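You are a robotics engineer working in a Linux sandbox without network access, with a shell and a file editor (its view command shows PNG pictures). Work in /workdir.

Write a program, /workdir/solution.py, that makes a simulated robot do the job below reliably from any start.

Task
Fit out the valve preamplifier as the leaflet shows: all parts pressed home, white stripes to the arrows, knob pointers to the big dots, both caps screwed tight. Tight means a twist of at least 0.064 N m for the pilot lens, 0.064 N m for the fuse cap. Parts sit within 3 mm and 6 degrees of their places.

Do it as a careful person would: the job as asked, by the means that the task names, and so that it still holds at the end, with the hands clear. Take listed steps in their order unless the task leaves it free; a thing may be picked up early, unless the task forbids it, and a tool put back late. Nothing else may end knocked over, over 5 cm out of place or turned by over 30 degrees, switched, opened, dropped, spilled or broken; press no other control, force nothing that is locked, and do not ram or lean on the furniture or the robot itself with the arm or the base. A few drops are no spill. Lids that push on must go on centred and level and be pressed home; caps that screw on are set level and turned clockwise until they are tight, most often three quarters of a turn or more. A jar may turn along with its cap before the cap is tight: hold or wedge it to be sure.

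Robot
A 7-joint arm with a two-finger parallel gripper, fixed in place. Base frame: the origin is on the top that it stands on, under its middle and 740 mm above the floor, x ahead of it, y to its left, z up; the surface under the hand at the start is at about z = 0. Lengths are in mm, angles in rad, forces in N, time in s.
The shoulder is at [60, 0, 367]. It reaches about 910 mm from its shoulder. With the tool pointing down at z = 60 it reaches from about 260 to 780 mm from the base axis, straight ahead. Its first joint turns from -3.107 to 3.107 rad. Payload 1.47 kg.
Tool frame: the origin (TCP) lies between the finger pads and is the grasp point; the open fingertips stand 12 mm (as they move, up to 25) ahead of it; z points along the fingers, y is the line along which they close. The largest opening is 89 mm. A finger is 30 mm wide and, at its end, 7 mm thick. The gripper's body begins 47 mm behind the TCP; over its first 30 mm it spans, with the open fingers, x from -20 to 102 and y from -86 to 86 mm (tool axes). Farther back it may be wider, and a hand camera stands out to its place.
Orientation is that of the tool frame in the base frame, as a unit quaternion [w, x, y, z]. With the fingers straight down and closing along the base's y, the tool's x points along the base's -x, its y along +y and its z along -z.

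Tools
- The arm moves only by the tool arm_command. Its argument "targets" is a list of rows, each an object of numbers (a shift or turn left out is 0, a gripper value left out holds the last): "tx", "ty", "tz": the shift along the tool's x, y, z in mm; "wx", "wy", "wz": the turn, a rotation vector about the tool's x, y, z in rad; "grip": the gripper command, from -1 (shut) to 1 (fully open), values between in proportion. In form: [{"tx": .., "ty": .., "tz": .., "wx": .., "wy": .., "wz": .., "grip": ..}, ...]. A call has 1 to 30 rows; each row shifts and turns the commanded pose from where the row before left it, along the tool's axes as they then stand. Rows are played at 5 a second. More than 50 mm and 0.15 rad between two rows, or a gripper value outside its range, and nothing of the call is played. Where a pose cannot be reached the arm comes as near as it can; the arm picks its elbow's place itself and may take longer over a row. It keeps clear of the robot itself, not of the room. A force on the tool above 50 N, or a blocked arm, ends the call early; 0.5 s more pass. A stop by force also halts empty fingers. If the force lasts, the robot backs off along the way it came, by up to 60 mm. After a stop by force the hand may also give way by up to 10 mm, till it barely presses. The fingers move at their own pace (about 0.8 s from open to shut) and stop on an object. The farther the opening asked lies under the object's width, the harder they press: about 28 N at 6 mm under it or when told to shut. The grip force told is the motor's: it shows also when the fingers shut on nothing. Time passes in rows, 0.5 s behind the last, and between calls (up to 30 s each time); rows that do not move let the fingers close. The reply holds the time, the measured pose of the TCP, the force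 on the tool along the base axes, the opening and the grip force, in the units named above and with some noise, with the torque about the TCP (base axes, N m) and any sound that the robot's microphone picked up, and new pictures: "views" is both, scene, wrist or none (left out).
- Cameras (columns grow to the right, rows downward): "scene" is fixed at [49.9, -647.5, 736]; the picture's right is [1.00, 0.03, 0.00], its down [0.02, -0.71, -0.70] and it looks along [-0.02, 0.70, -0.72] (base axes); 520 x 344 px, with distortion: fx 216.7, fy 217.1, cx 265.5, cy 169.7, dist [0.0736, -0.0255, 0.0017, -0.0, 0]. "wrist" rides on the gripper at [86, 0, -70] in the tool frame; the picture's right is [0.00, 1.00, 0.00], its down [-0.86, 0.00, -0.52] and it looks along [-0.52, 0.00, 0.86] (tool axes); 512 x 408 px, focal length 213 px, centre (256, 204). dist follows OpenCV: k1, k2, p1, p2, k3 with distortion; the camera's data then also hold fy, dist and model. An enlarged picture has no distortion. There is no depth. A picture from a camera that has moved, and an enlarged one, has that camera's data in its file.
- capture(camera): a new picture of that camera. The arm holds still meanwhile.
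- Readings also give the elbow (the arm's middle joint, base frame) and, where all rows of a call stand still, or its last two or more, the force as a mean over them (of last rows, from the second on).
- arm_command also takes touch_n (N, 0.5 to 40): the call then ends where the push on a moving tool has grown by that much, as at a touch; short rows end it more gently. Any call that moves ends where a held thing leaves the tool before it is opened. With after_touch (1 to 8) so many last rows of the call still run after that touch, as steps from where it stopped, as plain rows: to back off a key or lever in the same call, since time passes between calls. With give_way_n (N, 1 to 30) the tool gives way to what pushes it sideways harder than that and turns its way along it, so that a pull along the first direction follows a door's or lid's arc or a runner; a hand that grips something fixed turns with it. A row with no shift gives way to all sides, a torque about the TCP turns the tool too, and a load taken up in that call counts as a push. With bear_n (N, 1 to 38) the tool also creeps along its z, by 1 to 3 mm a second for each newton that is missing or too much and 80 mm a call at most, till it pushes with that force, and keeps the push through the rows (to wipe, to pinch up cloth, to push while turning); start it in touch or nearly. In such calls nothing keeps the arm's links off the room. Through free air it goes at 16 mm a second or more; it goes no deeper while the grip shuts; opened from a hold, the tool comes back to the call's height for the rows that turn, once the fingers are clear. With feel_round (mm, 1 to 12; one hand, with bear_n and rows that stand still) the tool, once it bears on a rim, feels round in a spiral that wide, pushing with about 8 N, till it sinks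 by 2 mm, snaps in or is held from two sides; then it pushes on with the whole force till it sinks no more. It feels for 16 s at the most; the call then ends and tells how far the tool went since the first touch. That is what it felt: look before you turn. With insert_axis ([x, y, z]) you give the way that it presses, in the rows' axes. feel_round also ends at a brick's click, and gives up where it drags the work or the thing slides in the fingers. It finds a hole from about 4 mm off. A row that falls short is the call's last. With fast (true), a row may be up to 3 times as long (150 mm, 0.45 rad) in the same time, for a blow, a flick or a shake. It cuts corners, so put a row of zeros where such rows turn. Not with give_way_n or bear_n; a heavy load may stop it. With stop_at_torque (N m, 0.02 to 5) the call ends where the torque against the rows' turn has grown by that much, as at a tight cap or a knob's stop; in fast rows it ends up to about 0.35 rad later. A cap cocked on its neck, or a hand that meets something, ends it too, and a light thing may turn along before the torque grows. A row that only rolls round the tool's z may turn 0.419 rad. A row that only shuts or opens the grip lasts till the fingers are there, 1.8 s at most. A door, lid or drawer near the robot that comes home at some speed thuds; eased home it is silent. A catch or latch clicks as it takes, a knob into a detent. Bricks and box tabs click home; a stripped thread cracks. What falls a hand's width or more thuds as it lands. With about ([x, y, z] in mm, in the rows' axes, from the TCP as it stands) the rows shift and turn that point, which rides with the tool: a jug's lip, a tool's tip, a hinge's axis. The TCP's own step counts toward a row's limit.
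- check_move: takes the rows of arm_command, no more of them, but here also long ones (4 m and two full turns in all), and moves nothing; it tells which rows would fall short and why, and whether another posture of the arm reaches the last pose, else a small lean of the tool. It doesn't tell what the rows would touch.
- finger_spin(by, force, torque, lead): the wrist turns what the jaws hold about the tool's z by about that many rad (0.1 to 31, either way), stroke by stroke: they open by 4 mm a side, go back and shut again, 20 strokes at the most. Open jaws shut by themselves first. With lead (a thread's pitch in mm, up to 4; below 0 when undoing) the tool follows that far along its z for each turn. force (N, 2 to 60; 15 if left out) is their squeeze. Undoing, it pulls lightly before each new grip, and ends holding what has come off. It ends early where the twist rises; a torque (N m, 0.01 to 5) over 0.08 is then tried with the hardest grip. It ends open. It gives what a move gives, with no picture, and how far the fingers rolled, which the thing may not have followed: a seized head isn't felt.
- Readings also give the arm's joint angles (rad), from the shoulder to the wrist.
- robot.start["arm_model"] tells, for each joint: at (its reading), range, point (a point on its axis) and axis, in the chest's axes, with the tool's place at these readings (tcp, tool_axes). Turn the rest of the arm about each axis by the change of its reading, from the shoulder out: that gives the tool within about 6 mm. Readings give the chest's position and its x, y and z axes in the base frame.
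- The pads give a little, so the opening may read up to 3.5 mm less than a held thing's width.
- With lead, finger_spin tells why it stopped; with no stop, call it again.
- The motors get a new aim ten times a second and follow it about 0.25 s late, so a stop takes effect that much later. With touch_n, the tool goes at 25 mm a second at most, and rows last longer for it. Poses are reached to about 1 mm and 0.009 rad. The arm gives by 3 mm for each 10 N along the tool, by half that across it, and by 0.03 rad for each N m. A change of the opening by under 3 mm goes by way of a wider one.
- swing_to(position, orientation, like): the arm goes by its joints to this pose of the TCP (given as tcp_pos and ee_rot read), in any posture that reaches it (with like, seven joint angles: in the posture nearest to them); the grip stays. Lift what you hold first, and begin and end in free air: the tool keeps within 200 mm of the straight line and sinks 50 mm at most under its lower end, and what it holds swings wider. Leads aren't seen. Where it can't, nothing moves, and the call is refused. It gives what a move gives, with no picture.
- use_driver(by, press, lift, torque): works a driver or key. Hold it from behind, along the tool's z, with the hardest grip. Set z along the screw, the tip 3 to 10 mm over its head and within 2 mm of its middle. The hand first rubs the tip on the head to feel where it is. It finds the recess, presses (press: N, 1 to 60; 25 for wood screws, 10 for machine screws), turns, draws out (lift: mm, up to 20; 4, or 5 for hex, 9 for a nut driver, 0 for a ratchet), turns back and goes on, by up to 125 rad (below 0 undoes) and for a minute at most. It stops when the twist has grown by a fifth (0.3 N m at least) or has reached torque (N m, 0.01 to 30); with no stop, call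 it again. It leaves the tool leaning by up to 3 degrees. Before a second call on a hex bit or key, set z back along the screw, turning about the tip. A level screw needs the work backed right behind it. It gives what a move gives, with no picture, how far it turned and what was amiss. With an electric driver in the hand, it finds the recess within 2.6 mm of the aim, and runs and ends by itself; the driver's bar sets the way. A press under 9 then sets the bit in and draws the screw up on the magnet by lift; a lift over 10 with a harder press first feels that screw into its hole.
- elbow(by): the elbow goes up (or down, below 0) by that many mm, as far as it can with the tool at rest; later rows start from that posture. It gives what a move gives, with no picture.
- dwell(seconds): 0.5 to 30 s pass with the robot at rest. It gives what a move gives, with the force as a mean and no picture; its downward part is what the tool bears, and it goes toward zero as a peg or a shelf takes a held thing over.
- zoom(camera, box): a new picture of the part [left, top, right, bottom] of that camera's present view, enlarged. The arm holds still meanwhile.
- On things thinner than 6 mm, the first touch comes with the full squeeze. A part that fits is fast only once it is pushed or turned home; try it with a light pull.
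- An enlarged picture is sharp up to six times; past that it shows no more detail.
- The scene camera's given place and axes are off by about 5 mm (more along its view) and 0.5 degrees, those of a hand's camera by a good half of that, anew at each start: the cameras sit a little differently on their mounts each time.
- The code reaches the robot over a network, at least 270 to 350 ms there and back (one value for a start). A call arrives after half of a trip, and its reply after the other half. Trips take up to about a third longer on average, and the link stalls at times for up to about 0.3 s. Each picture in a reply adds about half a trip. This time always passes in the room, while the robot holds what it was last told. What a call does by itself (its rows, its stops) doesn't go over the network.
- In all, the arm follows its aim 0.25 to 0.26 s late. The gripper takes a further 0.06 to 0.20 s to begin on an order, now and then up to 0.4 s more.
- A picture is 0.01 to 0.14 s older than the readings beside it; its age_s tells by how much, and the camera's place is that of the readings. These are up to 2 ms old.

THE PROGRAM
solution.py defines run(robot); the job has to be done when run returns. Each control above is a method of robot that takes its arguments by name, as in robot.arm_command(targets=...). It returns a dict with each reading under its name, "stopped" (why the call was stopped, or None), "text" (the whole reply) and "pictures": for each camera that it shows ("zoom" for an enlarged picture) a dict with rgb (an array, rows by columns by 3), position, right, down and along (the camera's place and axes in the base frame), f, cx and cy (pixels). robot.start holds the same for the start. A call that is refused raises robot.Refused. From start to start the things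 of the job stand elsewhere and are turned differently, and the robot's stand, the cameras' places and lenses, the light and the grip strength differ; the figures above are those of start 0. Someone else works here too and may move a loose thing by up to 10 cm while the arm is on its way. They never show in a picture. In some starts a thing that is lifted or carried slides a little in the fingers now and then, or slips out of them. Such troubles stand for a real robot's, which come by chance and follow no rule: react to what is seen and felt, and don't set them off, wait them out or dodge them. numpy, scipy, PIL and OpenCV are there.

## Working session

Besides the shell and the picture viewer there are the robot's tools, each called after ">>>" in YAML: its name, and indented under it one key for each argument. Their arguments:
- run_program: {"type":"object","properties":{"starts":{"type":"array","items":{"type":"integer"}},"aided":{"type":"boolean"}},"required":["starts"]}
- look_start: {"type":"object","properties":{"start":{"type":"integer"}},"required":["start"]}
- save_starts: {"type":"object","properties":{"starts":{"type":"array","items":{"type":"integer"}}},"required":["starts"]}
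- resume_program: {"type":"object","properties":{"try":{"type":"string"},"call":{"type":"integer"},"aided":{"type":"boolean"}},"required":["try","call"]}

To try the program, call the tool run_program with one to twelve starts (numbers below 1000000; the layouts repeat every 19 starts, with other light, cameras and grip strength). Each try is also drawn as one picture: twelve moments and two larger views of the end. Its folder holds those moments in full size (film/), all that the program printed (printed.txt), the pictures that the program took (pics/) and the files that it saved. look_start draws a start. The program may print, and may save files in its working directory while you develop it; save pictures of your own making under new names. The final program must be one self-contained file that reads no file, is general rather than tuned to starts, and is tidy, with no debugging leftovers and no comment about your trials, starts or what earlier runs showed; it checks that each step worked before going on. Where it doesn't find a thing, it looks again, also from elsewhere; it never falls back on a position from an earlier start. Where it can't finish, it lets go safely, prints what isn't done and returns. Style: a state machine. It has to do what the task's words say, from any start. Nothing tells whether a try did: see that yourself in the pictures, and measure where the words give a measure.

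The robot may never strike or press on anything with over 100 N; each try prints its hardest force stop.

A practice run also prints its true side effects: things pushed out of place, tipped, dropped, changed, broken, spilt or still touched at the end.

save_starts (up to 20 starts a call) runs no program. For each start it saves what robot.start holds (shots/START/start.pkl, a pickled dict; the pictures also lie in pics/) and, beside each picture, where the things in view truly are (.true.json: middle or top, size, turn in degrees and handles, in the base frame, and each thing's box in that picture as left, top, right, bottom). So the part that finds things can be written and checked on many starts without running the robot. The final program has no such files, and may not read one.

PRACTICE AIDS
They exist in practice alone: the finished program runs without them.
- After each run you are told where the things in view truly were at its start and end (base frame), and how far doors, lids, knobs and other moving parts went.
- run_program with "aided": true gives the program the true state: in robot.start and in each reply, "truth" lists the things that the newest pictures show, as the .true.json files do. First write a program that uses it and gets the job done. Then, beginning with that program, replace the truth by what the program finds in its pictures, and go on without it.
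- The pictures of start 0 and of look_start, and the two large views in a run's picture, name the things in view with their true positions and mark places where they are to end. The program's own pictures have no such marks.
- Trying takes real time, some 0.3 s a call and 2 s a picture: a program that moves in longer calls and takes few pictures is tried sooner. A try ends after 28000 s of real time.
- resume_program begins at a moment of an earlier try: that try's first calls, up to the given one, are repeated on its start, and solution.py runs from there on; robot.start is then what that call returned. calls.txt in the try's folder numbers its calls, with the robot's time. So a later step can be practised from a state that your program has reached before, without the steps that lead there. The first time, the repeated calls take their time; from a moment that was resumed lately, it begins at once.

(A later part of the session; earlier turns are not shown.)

```bash
cd /workdir && cat src/45_workplace.py src/50_grips.py
```

```text
# ----------------------------------------------------------------- workplace

@dataclass(eq=False)
class Seat:
    """A place for a part. Its foot first meets something at the height rim, and ends at the height home.

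    Where the fingers cannot follow it that far, they let go so many mm short and press it from above.
    """
    name: str
    kind: str
    place: tuple
    rim: float
    home: float
    facing: float = None
    screwed: bool = False
    short: float = 0.0


TO_ARROW, TO_BIG_DOT = -np.pi / 2, np.pi / 2


def socket(name, kind, index):
    return Seat(name, kind, SOCKETS[index], SOCKET_TOP, 56.0, TO_ARROW)


STEPS = [
    [socket("left power valve", "power valve", 0), socket("right power valve", "power valve", 1), socket("rectifier", "rectifier", 2)],
    [socket(f"{side} pre valve", "pre valve", 4 + k) for k, side in enumerate(("left", "middle", "right"))],
    [Seat(f"{side} shield", "shield", SOCKETS[4 + k], 133.0, DECK) for k, side in enumerate(("left", "middle", "right"))],
    [socket("input transformer", "input transformer", 3), socket("output transformer", "output transformer", 7)],
    [Seat(f"{name} knob", f"{colour} knob", place, 70.0, 56.5, TO_BIG_DOT)
     for name, colour, place in zip(("gain", "bass", "treble", "level"), ("black", "red", "red", "black"), SHAFTS)],
    [Seat("bulb", "bulb", LAMP, 69.0, 54.5), Seat("fuse", "fuse", FUSE_HOLDER, 75.0, 54.0, short=8.0)],
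    [Seat("pilot lens", "lens", LAMP, 82.0, 61.0, screwed=True), Seat("fuse cap", "fuse cap", FUSE_HOLDER, 86.0, 68.7, screwed=True)],
]
SEATS = [seat for step in STEPS for seat in step]
RACK_DEPTH = RACK_TOP - 13.5


class Workplace:
    """What is known of the bench and of the things on it."""

    def __init__(self):
        self.chassis = self.rack = self.stand = self.leaflet = self.chart = self.bare = self.bench = None
        self.guesses, self.fitted, self.in_hand = [], [], None

    def seat_pose(self, seat):
        return self.chassis.pose @ upright((*seat.place, seat.home), seat.facing or 0.0)

    def fitted_part(self, seat):
        return Part(seat.kind, self.seat_pose(seat))

    def missing(self, kind):
        return sum(seat.kind == kind and seat not in self.fitted for seat in SEATS) - (kind == self.in_hand)

    def loose(self):
        """The likeliest guesses that agree with one another and with the number of parts."""
        chosen = []
        for part in sorted(self.guesses, key=lambda part: (part.sure, part.merit), reverse=True):
            if sum(other.kind == part.kind for other in chosen) < self.missing(part.kind) and \
                    not any(map(part.clashes, chosen)):
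                chosen.append(part)
        return chosen

    def forget(self, part):
        """Drops a guess and its rivals."""
        self.guesses = [other for other in self.guesses if not other.clashes(part)]

    def note(self, part):
        """Puts a part that was seen from close by, or put down, in the place of its rivals."""
        self.forget(part)
        self.guesses.append(part)

    def unfitted(self, guesses):
        return [guess for guess in guesses if not any(guess.clashes(self.fitted_part(seat)) for seat in self.fitted)]

    def furniture(self):
        fixtures = [solid for fixture in (self.chassis, self.rack, self.stand) if fixture for solid in fixture.solids]
        return ROBOT_SOLIDS + fixtures + (leaflet_solids(self.leaflet) if self.leaflet else [])

    def solids(self, without=()):
        parts = self.loose() + [self.fitted_part(seat) for seat in self.fitted]
        return self.furniture() + [part.solid for part in parts if part not in without]

    def screens(self, part):
        """What may stand between the camera and a part."""
        return [solid for solid in self.solids([part]) if solid.distance(part.middle) > 0.0]

    def take_stock(self, pictures):
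        """Finds the furniture round the chassis, and the bare bench."""
        chart, screens = Chart(self.chassis.pose.p, 720, 4.0), self.chassis.solids[:2]
        self.chart, self.bare = chart, chart.mean(pictures, lambda picture: 1 - strangeness(picture.tints()), 0)
        self.bench = ndimage.binary_closing(ndimage.binary_opening(self.bare > 0.6, iterations=2), np.ones((3, 3)), 30)
        from_chassis = screens[0].distance(chart.points)
        self.rack = find_block(RACK_MARKS, pictures, chart, from_chassis > 50, screens)
        from_rack = self.rack.solids[0].distance(chart.points) if self.rack else np.inf
        self.stand = find_block(STAND_MARKS, pictures, chart, (from_chassis > 10) & (from_rack > 10), screens)
        self.leaflet = find_leaflet(pictures, chart, self.bare, (from_chassis > 40) & (from_rack > 20))

    def holes(self, kind):
        """Where the foot of such a part is when it stands in one of the blocks."""
        if SHAPES[kind].has_pins and self.rack:
            return self.rack.pose.out([(*place, RACK_DEPTH) for place in RACK_HOLES])
        return self.stand.pose.out([(26, 0, 0), (-26, 0, 0)]) if kind == "fuse" and self.stand else np.zeros((0, 3))

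    def search(self, pictures, kinds, middle, radius, fallen=False, count=5):
        """Guesses for these kinds of part within a circle. One that has fallen may rest anywhere, any way up."""
        chart, screens = Chart(middle, radius + 60, 3.0), [solid for solid in self.furniture() if solid.bound > 50]
        pictures = [picture.reduced(middle, 1.3) if radius < 100 else picture for picture in pictures]
        clues = {picture: Clues(picture, screens) for picture in pictures}
        filled = lru_cache(None)(lambda z: chart.mean(pictures, lambda picture: clues[picture].foreign(), z))
        ground = Relief(self.furniture(), middle, radius + 60, 3.0, (0,))
        places = chart.points[norm((chart.points - middle)[..., :2]) < radius]
        places = places[(ground.height(places) < (115 if fallen else 21)) & (stretch(places) < 900)]
        places = places[(self.chart.at(self.bench, places) > 0.5) | (ground.height(places) > 0)]
        found = []
        for kind in kinds:
            shape, holes = SHAPES[kind], self.holes(kind)
            holes = holes[norm((holes - middle)[:, :2]) < radius]
            rests = [(holes, np.tile(Z, (len(holes), 1)))]
            for axes in [[Z]] * (fallen or kind != "fuse") + [[-Z]] * fallen + [level(np.arange(0, 360, 10) * DEG)] * (fallen or shape.has_pins):
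                rests.append(resting(shape, places, np.array(axes), ground, lambda points, z: chart.at(filled(z), points)))
            for feet, axes in rests:
                found += best_guesses(kind, feet, axes, clues.values(), count)
        return self.unfitted(found)


def resting(shape, places, ways, ground, filled):
    """Feet and axes of a part that rests at these places, its axis these ways, where the pictures show something."""
    axes = np.repeat(ways, len(places), 0)
    middles = np.tile(places, (len(ways), 1))
    floors = np.max([ground.height(middles + end * shape.height * axes) for end in (-0.25, 0, 0.25)], 0)
    rise = shape.radius if abs(ways[0, 2]) < 0.5 else shape.height / 2
    feet, kept = middles + np.outer(floors + rise, Z) - axes * shape.height / 2, np.ones(len(axes), bool)
    for start, end, paint in shape.paints:
        points = feet + axes * (start[1] + end[1]) / 2
        if paint != "mirror":
            kept &= (floors > RACK_TOP) | (filled(points, 10 * round((rise + ways[0, 2] * (start[1] + end[1] - shape.height) / 2) / 10)) > 0.4)
    return feet[kept], axes[kept]


# ------------------------------------------------------------ choosing a grip

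SIDES = np.arange(36) * 10 * DEG
MARGINS, MARGIN_COSTS = (2, 4, 8, 14), (1.0, 0.35, 0.1, 0.0)
TAKE_GAPS, RELEASE_GAP = (7.0, 3.5), 3.5


@dataclass
class Grips:
    """Ways to hold a part at one width: the tool's places p and axes R in the part's frame, and how poor each hold is."""
    width: float
    p: np.ndarray
    R: np.ndarray
    cost: np.ndarray

    def some(self, which):
        return Grips(self.width, self.p[which], self.R[which], self.cost[which])

    def around(self, pose, sides):
        """The tool's places and axes for each grip from each of these sides of a part."""
        axes = pose.R @ turn(np.outer(sides, Z))
        return pose.p + np.einsum("sij,gj->gsi", axes, self.p), axes @ self.R[:, None]


def contact_length(waist, tool):
    """Over how many mm the pads lie on this waist; their rims count less."""
    radius, low, high = waist
    x, _, z = tool.into(np.outer(np.arange(low + 0.5, high), Z)).T
    depth = fingertip(2 * radius) - z
    return np.sum(np.clip(np.min([16 - np.abs(x), depth, 39 - depth], 0) / 5, 0, 1))


@lru_cache(None)
def grips_of(shape, waist):
    radius, low, high = waist
    skin, heights, found = shape.skin(), np.linspace(low, high, min(int((high - low) / 2), 6) + 1), {}
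    for slant, height, depth in product(np.arange(-135, 136, 15) * DEG, heights, (-10, -6, -3, 0, 3, 6, 10, 15)):
        axes = turn(Y * slant) @ STRAIGHT_DOWN
        tool = Pose(Z * height - axes[:, 2] * (fingertip(2 * radius) - depth), axes)
        contact, points = contact_length(waist, tool), tool.into(skin)
        wide = points[np.abs(points[:, 1]) > radius + 0.5]
        if contact > 3 and min(solid.distance(points).min() for solid in HAND_BODY) > 4 and \
                all(np.all(solid.distance(wide) > 2) for solid in finger_solids(2 * radius)):
            found[(slant, *np.round(tool.p / 2))] = tool.p, tool.R, contact, abs(slant)
    p, R, contacts, slants = map(np.array, zip(*found.values()))
    loose = np.maximum(1 - contacts / min(26, contacts[slants == slants.min()].max()), 0)
    return Grips(2 * radius, p, R, 3 * loose ** 2 + 0.5 * slants + 0.3 * shape.waists.index(waist))


def way_out(R):
    """The steepest way along which the open pads slide off what is between them."""
    return unit(square_to(R[..., 1], Z))


def crampedness(room):
    return np.where(room > 0, np.interp(room, MARGINS, MARGIN_COSTS), np.inf)


def sides_of(pose):
    """Angles round a part, of which one points straight up if it lies."""
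    return SIDES + heading_of(pose.R[2])


def cheapest(costs, count):
    """The flat indices of the lowest finite costs."""
    return np.argsort(costs, None)[:min(np.isfinite(costs).sum(), count)]


@dataclass
class Target:
    """Where a part is to be put: its pose at the end, and how much higher its foot first meets something."""
    pose: Pose
    depth: float = 0.0
    cost: float = 0.0
    seat: Seat = None

    @property
    def keyed(self):
        return self.seat is not None and self.seat.facing is not None

    @property
    def screwed(self):
        return self.seat is not None and self.seat.screwed


@dataclass
class Plan:
    """The tool's poses for taking a part and for putting it down, the part's width there, and the gap with which the fingers come."""
    take: Pose
    put: Pose
    width: float
    gap: float
    target: Target
    cost: float


class Planner:
    """Chooses how to hold a part, and where to put it down if it cannot go to its seat in one move."""

    def __init__(self, place, part, without=()):
        self.place, self.part, self.solids = place, part, place.solids([part, *without])

    def relief(self, pose):
        return Relief(self.solids, pose.p, 380, 1.0, MARGINS, 1.5)

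    def costs(self, grips, pose, sides, gap):
        """How awkward and how cramped each grip is from each side; infinite where it cannot be taken."""
        (p, R), relief = grips.around(pose, sides), self.relief(pose)
        costs, hand = strain(p, R), hand_points(round(grips.width), round(grips.width + 2 * gap))
        for points, out, weight in ((hand[::9], 0, 0.01), (hand, 0, 0.7), (hand, 30, 0.3)):
            left = np.isfinite(costs)
            costs[left] += weight * crampedness(relief.clearance(points, p[left] + out * way_out(R[left]), R[left]))
        return costs

    def put_costs(self, grips, target, sides):
        costs = self.costs(grips, target.pose, sides, RELEASE_GAP) + target.cost
        if target.screwed:
            relief, hand, spun = self.relief(target.pose), hand_points(round(grips.width + 9)), wrist_axes(0.0, SIDES, 0 * Z)
            for k, (p, R) in enumerate(zip(grips.p, grips.R)):
                costs[k] += crampedness(R[2, 2] < -0.997 and relief.clearance(hand, np.tile(target.pose.out(p - 4 * Z), (36, 1)), spun).min())
        return costs

    def onward(self, grips, takes, gaps, sides, targets):
        """The best plans that begin with these grips, given what it costs to take each from each side."""
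        found = []
        for target in targets:
            put_sides = sides if target.keyed else sides_of(target.pose)
            puts = self.put_costs(grips, target, put_sides)
            ends = np.indices(takes.shape)[1] if target.keyed else np.repeat(puts.argmin(1)[:, None], len(sides), 1)
            costs = takes + np.take_along_axis(puts, ends, 1)
            for k, side in zip(*np.unravel_index(cheapest(costs, 12), costs.shape)):
                take, put = (pose @ upright(0 * Z, angle) @ Pose(grips.p[k], grips.R[k])
                             for pose, angle in ((self.part.pose, sides[side]), (target.pose, put_sides[ends[k, side]])))
                found.append(Plan(take, put, grips.width, gaps[k, side], target, costs[k, side]))
        return found

    @cached_property
    def takes(self):
        """For each waist, the grips that can be taken best, with their costs and gaps from each side."""
        found = []
        for waist in self.part.shape.waists:
            grips = grips_of(self.part.shape, waist)
            costs = np.array([self.costs(grips, self.part.pose, sides_of(self.part.pose), gap) + 0.4 * k for k, gap in enumerate(TAKE_GAPS)])
            gaps, costs = np.take(TAKE_GAPS, costs.argmin(0)), costs.min(0) + grips.cost[:, None]
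            best = cheapest(costs.min(1), 150)
            found += [(grips.some(best), costs[best], gaps[best])] * (len(best) > 0)
        return found

    def plans(self, targets):
        """Plans for moving the part to one of these targets, the best first."""
        return sorted((plan for takes in self.takes for plan in self.onward(*takes, sides_of(self.part.pose), targets)), key=lambda plan: plan.cost)

    def free_spots(self, count):
        """Places on the bare bench with much room round them, in easy reach and not far from the part."""
        chart = self.place.chart
        points = chart.points[::3, ::3].reshape(-1, 3)
        inland = chart.at(ndimage.distance_transform_edt(self.place.bench) * chart.cell, points)
        points = points[(inland > 90) & (np.abs(stretch(points) - 480) < 170) & (np.abs(bearing(points)) < 2)]
        room = np.min([solid.distance(points + Z * 10) for solid in self.solids], 0)
        worth = np.minimum(room, 130) - 0.15 * np.abs(stretch(points) - 500) - 0.04 * norm(points - self.part.middle)
        spots = []
        for k in np.argsort(-worth):
            if len(spots) < count and room[k] > 45 and all(norm(points[k] - spot) > 90 for spot in spots):
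                spots.append(points[k])
        return spots

    def standing_targets(self):
        """Free holes of the blocks and free spots on the bench."""
        holes = [hole for hole in self.place.holes(self.part.kind) if all(solid.distance(hole + Z * 38) > 22 for solid in self.solids)]
        targets = [Target(upright(hole), 13.5, 1.2) for hole in sorted(holes, key=lambda hole: abs(stretch(hole) - 520))[:4]]
        return targets + [Target(upright(spot), cost=2.0 if targets else 1.2) for spot in self.free_spots(2)]

    def lying_targets(self):
        """Ways to lay the part on the bench from which it can be stood up well."""
        shape = self.part.shape
        return [Target(Pose(spot + Z * shape.radius - axis * shape.height / 2, axes_from(axis, Z)), cost=2.4)
                for spot in self.free_spots(2) for axis in level(bearing(spot) + vec(-90, -60, 60, 90) * DEG)]


def seat_target(place, seat):
    return Target(place.seat_pose(seat).shifted(Z * seat.short), seat.rim - seat.home - seat.short, seat=seat)
```

```bash
cd /workdir && cat src/60_pilot.py src/65_eye.py src/70_job.py
```

```text
# ---------------------------------------------------------- moving and looking

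class Trouble(Exception):
    """A move that did not go as planned."""


LEANS = np.array([0 * Z] + [0.35 * level(side) for side in np.arange(6) * np.pi / 3] + [0.7 * level(side * DEG) for side in (-130, -90, -50)])
VIEW_ROLLS = np.arange(45, 320, 27) * DEG


class Pilot:
    """Takes the hand about without touching anything, and takes the pictures."""

    def __init__(self, arm, place):
        self.arm, self.place, self.lens = arm, place, Lens()
        self.load = np.zeros((0, 3))

    def relief(self):
        return Relief(self.place.solids(), SHOULDER, 1100, 4.0, (12, 28))

    def route(self, start, goal, points, relief):
        """The lowest way up, across and down that is free; None if there is none."""
        fallback = None
        for rise in (None, 0, 40, 80, 130, 190, 260):
            ends = [end if rise is None else end.shifted(Z * (max(start.p[2], goal.p[2]) + rise - end.p[2])) for end in (start, goal)]
            poses = [ends[0]] + arc(*ends)
            p, R = np.array([pose.p for pose in poses]), np.array([pose.R for pose in poses])
            between = [a.blend(b, 0.5) for a, b in zip(poses, poses[1:])]
            room = relief.clearance(points, np.r_[p, [pose.p for pose in between]], np.r_[R, [pose.R for pose in between]]).min()
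            if room and joint_room(p, R).min() > -0.1:
                if room == relief.margins[-1]:
                    return poses + [goal]
                fallback = fallback or poses + [goal]
        return fallback

    def hover(self, pose, points, relief):
        """The lowest pose straight above this one at which these points of the tool are well clear."""
        rises = np.arange(0, 260, 10.0)
        room = relief.clearance(points, pose.p + np.outer(rises, Z), np.tile(pose.R, (len(rises), 1, 1)))
        return pose.shifted(Z * rises[np.argmax(room > 0)])

    def straighten(self):
        """Brings the arm back to its plain posture, high above the bench, if it has wound itself up."""
        if np.abs(np.take(self.arm.reply["joint angles"], [2, 4])).max() > 1.9:
            side = np.clip(bearing(self.arm.pose.p), -1.5, 1.5)
            rest = sweep_pose(380, 180, 0, side / DEG).shifted(Z * 60)
            self.arm.shift(Z * (rest.p[2] - self.arm.pose.p[2]))
            self.arm.follow(arc(self.arm.pose, rest))
            x, y, z, w = Rotation.from_matrix(rest.R).as_quat()
            self.arm.call("swing_to", position=rest.p.tolist(), orientation=[w, x, y, z], like=[side, -0.3, 0, 2.1, 0, 1.3, 0])

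    def travel(self, goal, opening=None):
        arm = self.arm
        points = np.r_[hand_points(*{round(arm.width), round(opening or arm.width)}), self.load]
        poses = self.route(arm.pose, goal, points, self.relief())
        if poses is None:
            raise Trouble("there is no free way for the hand")
        if not arm.follow([pose for pose, last in zip(poses, [arm.pose] + poses) if max(pose.gap(last)) > 1e-3] or [goal], opening=opening):
            raise Trouble(f"the arm was stopped on its way: {arm.reply['stopped'] or 'out of reach'}")

    def picture(self, box):
        reply = self.arm.robot.zoom(camera="wrist", box=[int(side) for side in box])
        return Picture(reply["pictures"]["zoom"], self.lens, self.arm.width)

    def picture_of(self, point, radius):
        """An enlarged picture of a ball round this point."""
        local = (self.arm.pose @ Pose(LENS_PLACE, LENS_AXES)).into(point)
        half = np.clip(213 * radius * norm(local) / local[2] ** 2, 34, 204) * vec(512 / 408, 1)
        middle = np.clip(vec(256, 204) + 213 * local[:2] / local[2], half, vec(512, 408) - half)
        return self.picture(np.r_[middle - half, middle + half].round())

    def vantage(self, point, distance, slants, worth, screens):
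        """The best free pose from which the camera sees this point; worth rates the ways from the point to the camera."""
        start = self.arm.pose
        ways = np.array([np.sin(slant) * level(side) + np.cos(slant) * Z for slant in slants for side in np.arange(24) * np.pi / 12])
        gains = worth(ways) - 5.0 * np.array([hidden(point[None], point + distance * way, screens)[0] for way in ways])
        rolls, leans = map(np.array, zip(*product(VIEW_ROLLS, LEANS)))
        R = np.tile(wrist_axes(bearing(point), rolls, leans), (len(ways), 1, 1))
        sights, gains = np.repeat(-distance * ways, len(rolls), 0), np.repeat(gains, len(rolls))
        p, local = point - sights - R @ LENS_PLACE, np.einsum("ni,nij->nj", sights, R @ LENS_AXES)
        across, down = (local[:, :2] / np.maximum(local[:, 2:], 1)).T
        effort = norm(p - start.p) / 1500 + np.abs(wrist_parts(p, R)[0] - wrist_parts(start.p, start.R)[0]) / 8
        costs = 0.3 * strain(p, R) + effort + 0.3 * (across ** 2 + (down + 0.25) ** 2) - gains
        costs[(np.abs(across) > 0.8) | (down < -0.6) | (down > -0.1)] = np.inf
        best = np.argsort(costs)[:min(np.isfinite(costs).sum(), 500)]
        relief, points = self.relief(), hand_points(round(FULL_OPENING))
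        for k in best[relief.clearance(points, p[best], R[best]) == relief.margins[-1]][:12]:
            poses = self.route(start, Pose(p[k], R[k]), points, relief)
            if poses and self.arm.can_follow(poses):
                return Pose(p[k], R[k])
        return None

    def view(self, point, radius, distance, slants, worth, screens=()):
        """Goes to a good vantage and takes a picture there; None if there is none."""
        self.straighten()
        for farther in (1.0, 1.3, 1.7):
            pose = self.vantage(point, distance * farther, slants, worth, screens)
            if pose:
                self.travel(pose, FULL_OPENING)
                return self.picture_of(point, radius)
        return None

    def sweep(self, rounds):
        """Pictures of the whole bench, from high up."""
        pictures = []
        for radius, roll, lean, sides in rounds:
            for side in sides:
                if self.arm.follow(arc(self.arm.pose, sweep_pose(radius, roll, lean, side))):
                    pictures += [self.picture(box) for box in ((0, 0, 256, 230), (256, 0, 512, 230))]
        return pictures


def sweep_pose(radius, roll, lean, side):
    """A pose high above the bench; its angles are in degrees."""
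    return Pose(SHOULDER * vec(1, 1, 0) + radius * level(side * DEG) + 340 * Z, wrist_axes(side * DEG, roll * DEG, -Y * lean * DEG))


def apart_from(pictures, point):
    """Rates ways to the camera by how much they differ from those of these pictures."""
    def worth(ways):
        return np.min([angle_between(ways, picture.camera.p - point) for picture in pictures] + [np.full(len(ways), 1.3)], 0)
    return worth


# ------------------------------------------------------------ finding things out

SWEEPS = ([(420, 90, 10, np.linspace(-115, 95, 11)), (330, 270, 0, np.linspace(115, -95, 8))],
          [(420, 270, 10, np.linspace(-95, 115, 11)), (330, 90, 0, np.linspace(95, -115, 8))])
WHOLE_VIEW = (0, 0, 512, 408)
LEAST_MERIT = 0.11


class Eye:
    """Answers questions about the workplace from pictures."""

    def __init__(self, pilot):
        self.pilot, self.place, self.arm = pilot, pilot.place, pilot.arm
        self.close_pictures = []

    def views(self, point, count, radius, distance, slants, screens=(), earlier=()):
        """Pictures of a place from several sides."""
        pictures = list(earlier)
        for _ in range(count):
            picture = self.pilot.view(point, radius, distance, slants, apart_from(pictures, point), screens)
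            pictures += [picture] * (picture is not None)
        return pictures

    def survey(self):
        """Finds the chassis, the furniture and the parts, and how the camera sits; tells whether the chassis is there."""
        place, pictures = self.place, []
        for rounds in SWEEPS:
            pictures += self.pilot.sweep(rounds)
            place.chassis = find_chassis(pictures, Chart(SHOULDER + X * 100, 800, 5.0), calibrate=True)
            if place.chassis:
                break
        else:
            return False
        measure_bench_tint(pictures, place.chassis.pose)
        pictures = of_the_bench(pictures)
        place.take_stock(pictures)
        place.guesses = place.search(pictures, list(SHAPES), place.chassis.pose.p, 650)
        middle, close = place.chassis.pose.out(Z * 60), []
        for distance in (330, 200, 260, 200, 330, 220):
            close = self.views(middle, 1, 120 + distance / 4, distance, (0.35, 0.7), earlier=close)
        place.chassis.refit(close + pictures, (2, 1, 0.6, 0.6), calibrate=True)
        return True

    def study(self, guess):
        """What really is at the place of a guess, seen from close by, with its mark if that shows; None if nothing is."""
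        screens, radius = self.place.screens(guess), 45 + 0.4 * guess.shape.height
        slants = (0.6, 0.85) if guess.shape.has_pins and guess.stands else (0.45, 0.7)
        pictures = self.views(guess.middle, 2, radius, 230, slants, screens)
        kinds = [kind for kind in SHAPES if self.place.missing(kind)]
        found = self.place.search(pictures, kinds, guess.middle, 22, fallen=guess.fallen, count=1) if pictures else []
        part = max(found + [polish(guess, [Clues(picture.reduced(guess.middle, 1.3), []) for picture in pictures], (3, 1.5, 0.75))], key=lambda part: part.merit)
        if part.merit < LEAST_MERIT:
            return None
        for more in (0, 1, 1, 1):
            pictures = self.views(part.middle, more, radius, 230, slants, screens, pictures)
            part, share = refine(part, pictures, screens)
            angle, clearness = find_mark(part, pictures, screens) if part.shape.mark else (0.0, 1.0)
            if clearness > 0.3:
                break
        self.close_pictures = pictures
        print(" study", part.kind, part.middle.round(1), part.axis.round(2), "merit %.2f share %.2f mark %.2f views %d" % (part.merit, share, clearness, len(pictures)))  # DEBUG
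        return replace(part, pose=part.pose @ upright(0 * Z, angle), marked=bool(clearness > 0.2), sure=True, fallen=guess.fallen, moves=guess.moves) if share > 0.3 else None

    def seek(self, kind, point, radius):
        """Looks round a place for a part that has been moved or has fallen."""
        point = vec(point[0], point[1], 20)
        pictures = self.views(point, 3, radius + 40, 330, (0.25, 0.5), self.place.furniture())
        self.add_guesses(pictures, kind, point, radius)

    def seek_everywhere(self, kind, rounds):
        self.pilot.travel(sweep_pose(*rounds[0][:3], rounds[0][3][0]), FULL_OPENING)
        self.add_guesses(of_the_bench(self.pilot.sweep(rounds)), kind, self.place.chassis.pose.p, 700)

    def add_guesses(self, pictures, kind, point, radius):
        known = [part for part in self.place.loose() if part.sure]
        found = self.place.search(pictures, [kind], point, radius, fallen=True) if pictures else []
        self.place.guesses += [replace(part, fallen=True) for part in found if part.merit > 0.07 and not any(map(part.clashes, known))]

    def still_there(self, part):
        """The part as a last picture from above it shows it; None if it is not where it was."""
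        picture, screens = self.pilot.picture_of(part.middle, 25 + 0.5 * part.shape.height), self.place.screens(part)
        alone, share = refine(part, [picture], screens)
        print(" still there: share %.2f moved" % share, (alone.middle - part.middle).round(1))  # DEBUG
        if share < 0.3 or norm(alone.middle - part.middle) > 3.5:
            return None
        return refine(part, self.close_pictures + [picture], screens, (1, 0.5))[0]

    def check_chassis(self, load):
        """Sets the chassis' place right from where the hand is; tells whether it was about where it was thought to be."""
        picture = self.pilot.picture(WHOLE_VIEW)
        return self.place.chassis.refit([picture], (2, 1, 0.6), load + [self.place.fitted_part(seat).solid for seat in self.place.fitted])

    def in_hand(self, part):
        """How a part really sits between the fingers, from how it is thought to; both in the tool's frame."""
        tool = self.arm.pose
        picture = self.pilot.picture_of(tool.out(part.middle), 20 + 0.55 * part.shape.height)
        picture.told = tool.inverse() @ picture.told
        LOG.append(("hand", part, picture, tool))  # DEBUG
        pose, share = fit(part.shape.edges, part.pose, [picture], vec(0.7, 0.1, 0.7, 0.002, 0.015, 0.002), (2, 1, 0.6))
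        print(" in hand: share %.2f moved" % share, (pose.p - part.pose.p).round(1), "turned %.1f" % (pose.gap(part.pose)[1] / DEG))  # DEBUG
        return replace(part, pose=pose)

    def seated(self, seat):
        """How many mm above its place, and how far turned from it, a part is; None if it is not there."""
        part = self.place.fitted_part(seat)
        picture = self.pilot.picture_of(part.middle, 25 + 0.5 * part.shape.height)
        screens = self.place.screens(part)
        LOG.append(("seated", part, picture, self.arm.pose))  # DEBUG
        pose, share = fit(part.shape.edges, part.pose, [picture], vec(0.3, 0.3, 6, 0.002, 0.002, 0), (5, 3, 1.5, 0.8), screens)
        angle, clearness = find_mark(replace(part, pose=pose), [picture], screens) if part.shape.mark else (0.0, 0.0)
        print(" seated: share %.2f" % share, (pose.p - part.pose.p).round(1), "mark %.1f %.2f" % (angle / DEG, clearness))  # DEBUG
        return (pose.p[2] - seat.home, angle * (clearness > 0.3)) if share > 0.25 else None


def of_the_bench(pictures):
    return [picture for picture in pictures if strangeness(picture.tints()[::8, ::8]).mean() < 0.95]


# ----------------------------------------------------------------------- job

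class State(Enum):
    SURVEY = auto()
    CHOOSE = auto()
    SEARCH = auto()
    LOOK = auto()
    PLAN = auto()
    PICK = auto()
    CARRY = auto()
    PUT = auto()
    TIGHTEN = auto()
    CHECK = auto()
    RECOVER = auto()
    FINISH = auto()
    END = auto()


MOST_ROUNDS = 16
PUSH = 11.0


class Job:
    """The state machine. Each state has a method of its name, which gives the next state."""

    def __init__(self, robot):
        self.arm, self.place = Arm(robot), Workplace()
        self.pilot = Pilot(self.arm, self.place)
        self.eye = Eye(self.pilot)
        self.seat = self.part = self.plan = self.held = self.goal = None
        self.rounds, self.searches = Counter(), Counter()

    def run(self):
        state = State.SURVEY
        while state is not State.END:
            try:
                state = getattr(self, "on_" + state.name.lower())()
            except (Trouble, self.arm.robot.Refused) as trouble:
                print(f"{state.name.lower()}: {trouble}")
                state = State.END if state is State.FINISH else State.FINISH if state is State.RECOVER else State.RECOVER

    def on_survey(self):
        return State.CHOOSE if self.eye.survey() else State.FINISH

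    def on_choose(self):
        """Takes up an open seat of the first step that is not done, and a part for it."""
        open_ = next(filter(None, ([seat for seat in step if seat not in self.place.fitted] for step in STEPS)), [])
        self.seat = min(open_, key=lambda seat: self.rounds[seat] // 6, default=None)
        if self.seat is None or self.rounds[self.seat] > MOST_ROUNDS:
            return State.FINISH
        self.rounds[self.seat] += 1
        self.part = next((part for part in self.place.loose() if part.kind == self.seat.kind), None)
        print("==", self.seat.name, "t", round(self.arm.reply["t"]))  # DEBUG
        return State.LOOK if self.part else State.SEARCH

    def on_search(self):
        """Looks over the whole bench again for the part that the seat needs."""
        self.searches[self.seat] += 1
        if self.searches[self.seat] > 3:
            return State.FINISH
        self.eye.seek_everywhere(self.seat.kind, SWEEPS[self.searches[self.seat] % 2])
        return State.CHOOSE

    def on_look(self):
        guess, self.part = self.part, self.eye.study(self.part)
        self.place.forget(guess)
        if self.part:
            self.place.note(self.part)
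        if self.part and self.part.kind == guess.kind:
            return State.PLAN
        if guess.merit > 0.14 or guess.sure:
            self.eye.seek(guess.kind, guess.middle, 130)
        return State.CHOOSE

    def on_plan(self):
        """Finds a way to move the part; failing that, a neighbour that has to be moved first."""
        self.pilot.straighten()
        planner, part = Planner(self.place, self.part), self.part
        wanted = part.kind == self.seat.kind and part.marked
        plans = planner.plans([seat_target(self.place, self.seat)] * wanted)
        for targets, worth in ((planner.standing_targets, 1.3), (planner.lying_targets, 3.2)):
            self.plan = next(filter(self.is_possible, plans[:10]), None)
            if (self.plan is None or self.plan.cost > worth + 0.7 * part.moves) and not (part.stands and targets == planner.lying_targets):
                plans = sorted([self.plan] * bool(self.plan) + planner.plans(targets()), key=lambda plan: plan.cost)
        self.plan = next(filter(self.is_possible, plans[:20]), None)
        if self.plan:
            g = part.pose.inverse() @ self.plan.take  # DEBUG
            print(" plan %.1f" % self.plan.cost, "seat" if self.plan.target.seat else self.plan.target.pose.p.round(), "slant %.0f" % (angle_between(g.R[:, 2], -Z) / DEG), "gap", self.plan.gap, "w", self.plan.width)  # DEBUG
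            return State.PICK
        neighbours = sorted(self.place.loose(), key=lambda other: norm(other.middle - part.middle))[1:5]
        self.part = next((other for other in neighbours if Planner(self.place, part, [other]).takes), None)
        return State.LOOK if self.part and not planner.takes else State.CHOOSE

    def hovers(self, plan):
        """The poses above where the part is taken and where it is put, at which the hand's swings end."""
        relief, hand = self.pilot.relief(), hand_points(round(plan.width + 2 * plan.gap))
        load = (plan.take.inverse() @ self.part.pose).out(self.part.shape.skin())
        return (self.pilot.hover(plan.take.shifted(40 * way_out(plan.take.R)), hand, relief),
                self.pilot.hover(plan.put.shifted(Z * (plan.target.depth + 25)), np.r_[hand, load], relief))

    def is_possible(self, plan):
        first, second = self.hovers(plan)
        relief, hand = self.pilot.relief(), hand_points(round(plan.width + 2 * plan.gap))
        legs = [self.pilot.route(*ends, hand, relief) for ends in ((self.arm.pose, first), (first, second))]
        return all(legs) and self.arm.can_follow(legs[0] + [plan.take], legs[1] + [plan.put])

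    def on_pick(self):
        arm, plan = self.arm, self.plan
        self.pilot.travel(self.hovers(plan)[0], plan.width + 2 * plan.gap)
        part = self.eye.still_there(self.part)
        if part is None:
            return State.LOOK
        take, way = part.pose @ self.part.pose.inverse() @ plan.take, way_out(plan.take.R)
        if not arm.close_in(take, way, (40,), 20.0) or not arm.close_in(take, way, (20, 4, 1, 0), touch_n=6):
            raise Trouble(f"the fingers met something on their way to the {part.kind}")
        print(" take miss", (arm.pose.p - take.p).round(1), end="")  # DEBUG
        arm.grip(0)
        print(" width", arm.width, "force", arm.force)  # DEBUG
        self.held = replace(part, pose=between_pads(arm.pose.inverse() @ part.pose))
        self.goal = plan.put @ plan.take.inverse() @ self.part.pose
        if not self.holds():
            self.held = None
            raise Trouble(f"the fingers did not close on the {part.kind}")
        self.place.forget(part)
        self.place.in_hand, self.pilot.load = part.kind, self.held.pose.out(part.shape.skin())
        arm.shift(way * 30, 10.0)
        return State.CARRY

    def holds(self):
        return -4.5 < self.arm.width - self.plan.width < 5

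    def let_go(self):
        """Opens the fingers a little and draws them off the part."""
        arm = self.arm
        arm.ease_off()
        arm.grip(self.plan.width + 2 * RELEASE_GAP)
        self.held, self.place.in_hand, self.pilot.load = None, None, np.zeros((0, 3))
        arm.shift(way_out(arm.pose.R) * 30, 10.0)

    def on_carry(self):
        """Brings the part just above its target, and measures there how it sits in the hand."""
        arm, target = self.arm, self.plan.target
        put = self.goal @ self.held.pose.inverse()
        points = np.r_[hand_points(round(arm.width)), self.pilot.load]
        self.pilot.travel(self.pilot.hover(put.shifted(Z * (target.depth + 25)), points, self.pilot.relief()))
        if not arm.close_in(put, Z, (target.depth + 20,), touch_n=5) or not self.holds():
            raise Trouble(f"the {self.held.kind} did not arrive above its place")
        self.held = self.eye.in_hand(self.held)
        if target.seat:
            before = self.place.chassis.pose
            ok = self.eye.check_chassis([replace(self.held, pose=arm.pose @ self.held.pose).solid])
            moved = self.place.chassis.pose @ before.inverse()
            print(" chassis", ok, (moved.out(self.goal.p) - self.goal.p).round(2))  # DEBUG
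            self.goal = moved @ self.goal
        return State.PUT

    def height_left(self):
        return (self.arm.pose @ self.held.pose).p[2] - self.goal.p[2]

    def on_put(self):
        arm, target = self.arm, self.plan.target
        put, arm.news = self.goal @ self.held.pose.inverse(), ""
        stations = [target.depth + 8, target.depth + 4, target.depth + 2.5, *np.arange(17, target.depth - 9, 20)[::-1]]
        free = arm.close_in(put, Z, stations, touch_n=5)
        print(" put miss", ((arm.pose @ self.held.pose).p - self.goal.p).round(1), end="")  # DEBUG
        press = target.seat and not target.screwed and not target.seat.short
        if free:
            arm.follow([put.shifted(-Z * (6 if press else 0 if target.seat and target.seat.short else 3))], 1.5, touch_n=PUSH if press else 3)
        print(" ->", ((arm.pose @ self.held.pose).p - self.goal.p).round(1), arm.force, "snap" in arm.news, end="")  # DEBUG
        if self.height_left() > 5 and target.depth:
            arm.ease_off()
            arm.call("arm_command", targets=[{}] * 3, bear_n=PUSH, feel_round=4, insert_axis=(-Z @ arm.pose.R).tolist())
            print(" felt ->", ((arm.pose @ self.held.pose).p - self.goal.p).round(1), arm.force, "snap" in arm.news, arm.reply["stopped"], end="")  # DEBUG
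        print()  # DEBUG
        if self.height_left() > 5:
            raise Trouble(f"the {self.held.kind} did not go in")
        if target.screwed:
            return State.TIGHTEN
        if not target.seat:
            self.place.note(replace(self.held, pose=self.goal, moves=self.held.moves + 1))
        self.let_go()
        return State.CHECK if target.seat else State.CHOOSE

    def on_tighten(self):
        arm = self.arm
        arm.ease_off()
        for _ in range(4):
            arm.call("finger_spin", by=8.0, lead=1.5, torque=0.1, force=20)
            print(" spin", arm.pose.p.round(1), arm.reply["text"][:300].replace("\n", " "))  # DEBUG
            if "rose" in arm.reply["text"]:
                break
        self.let_go()
        return State.CHECK

    def on_check(self):
        arm, seat = self.arm, self.seat
        self.place.fitted.append(seat)
        arm.follow([self.pilot.hover(arm.pose, hand_points(round(arm.width)), self.pilot.relief())], 20.0)
        if seat.short:
            top = self.place.fitted_part(seat).pose.out(Z * SHAPES[seat.kind].height)
            press = Pose(top - arm.pose.R[:, 2] * fingertip(0), axes_from(-Z, arm.pose.R[:, 0]))
            press = Pose(top + Z * fingertip(0), press.R)
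            self.pilot.travel(press.shifted(Z * 30), 0.1)
            arm.close_in(press, Z, (seat.short + 5,), touch_n=5)
            arm.follow([press.shifted(-Z * 3)], 1.5, touch_n=6)
            print(" pressed", (arm.pose.p - press.p).round(1), arm.force)  # DEBUG
            arm.follow([press.shifted(Z * 40)], 20.0)
            arm.grip(50)
        self.eye.seated(seat)
        return State.CHOOSE

    def on_recover(self):
        """Backs off, and goes on from how things then stand."""
        arm = self.arm
        lost_at = arm.pose.p
        arm.shift(way_out(arm.pose.R) * 40, 10.0)
        if self.held and self.holds():
            self.rounds[self.seat] += 1
            return State.CARRY if self.rounds[self.seat] <= MOST_ROUNDS else State.FINISH
        kind, self.held, self.place.in_hand, self.pilot.load = self.place.in_hand, None, None, np.zeros((0, 3))
        if kind:
            self.eye.seek(kind, lost_at, 170)
        return State.CHOOSE if self.place.chassis else State.FINISH

    def on_finish(self):
        """Takes the hand clear, and says what is not done."""
        undone = [seat.name for seat in SEATS if seat not in self.place.fitted]
        print("Not done: " + ", ".join(undone) if undone else "All parts are fitted.")
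        self.arm.shift(Z * max(250 - self.arm.pose.p[2], 0))
        return State.END


def between_pads(pose):
    """A pose in the tool's frame as the closing pads leave it: centred between them, its axis along them."""
    return Pose(pose.p * vec(1, 0, 1), axes_from(pose.R[:, 2] * vec(1, 0, 1), pose.R[:, 0]))


def run(robot):
    Job(robot).run()
```

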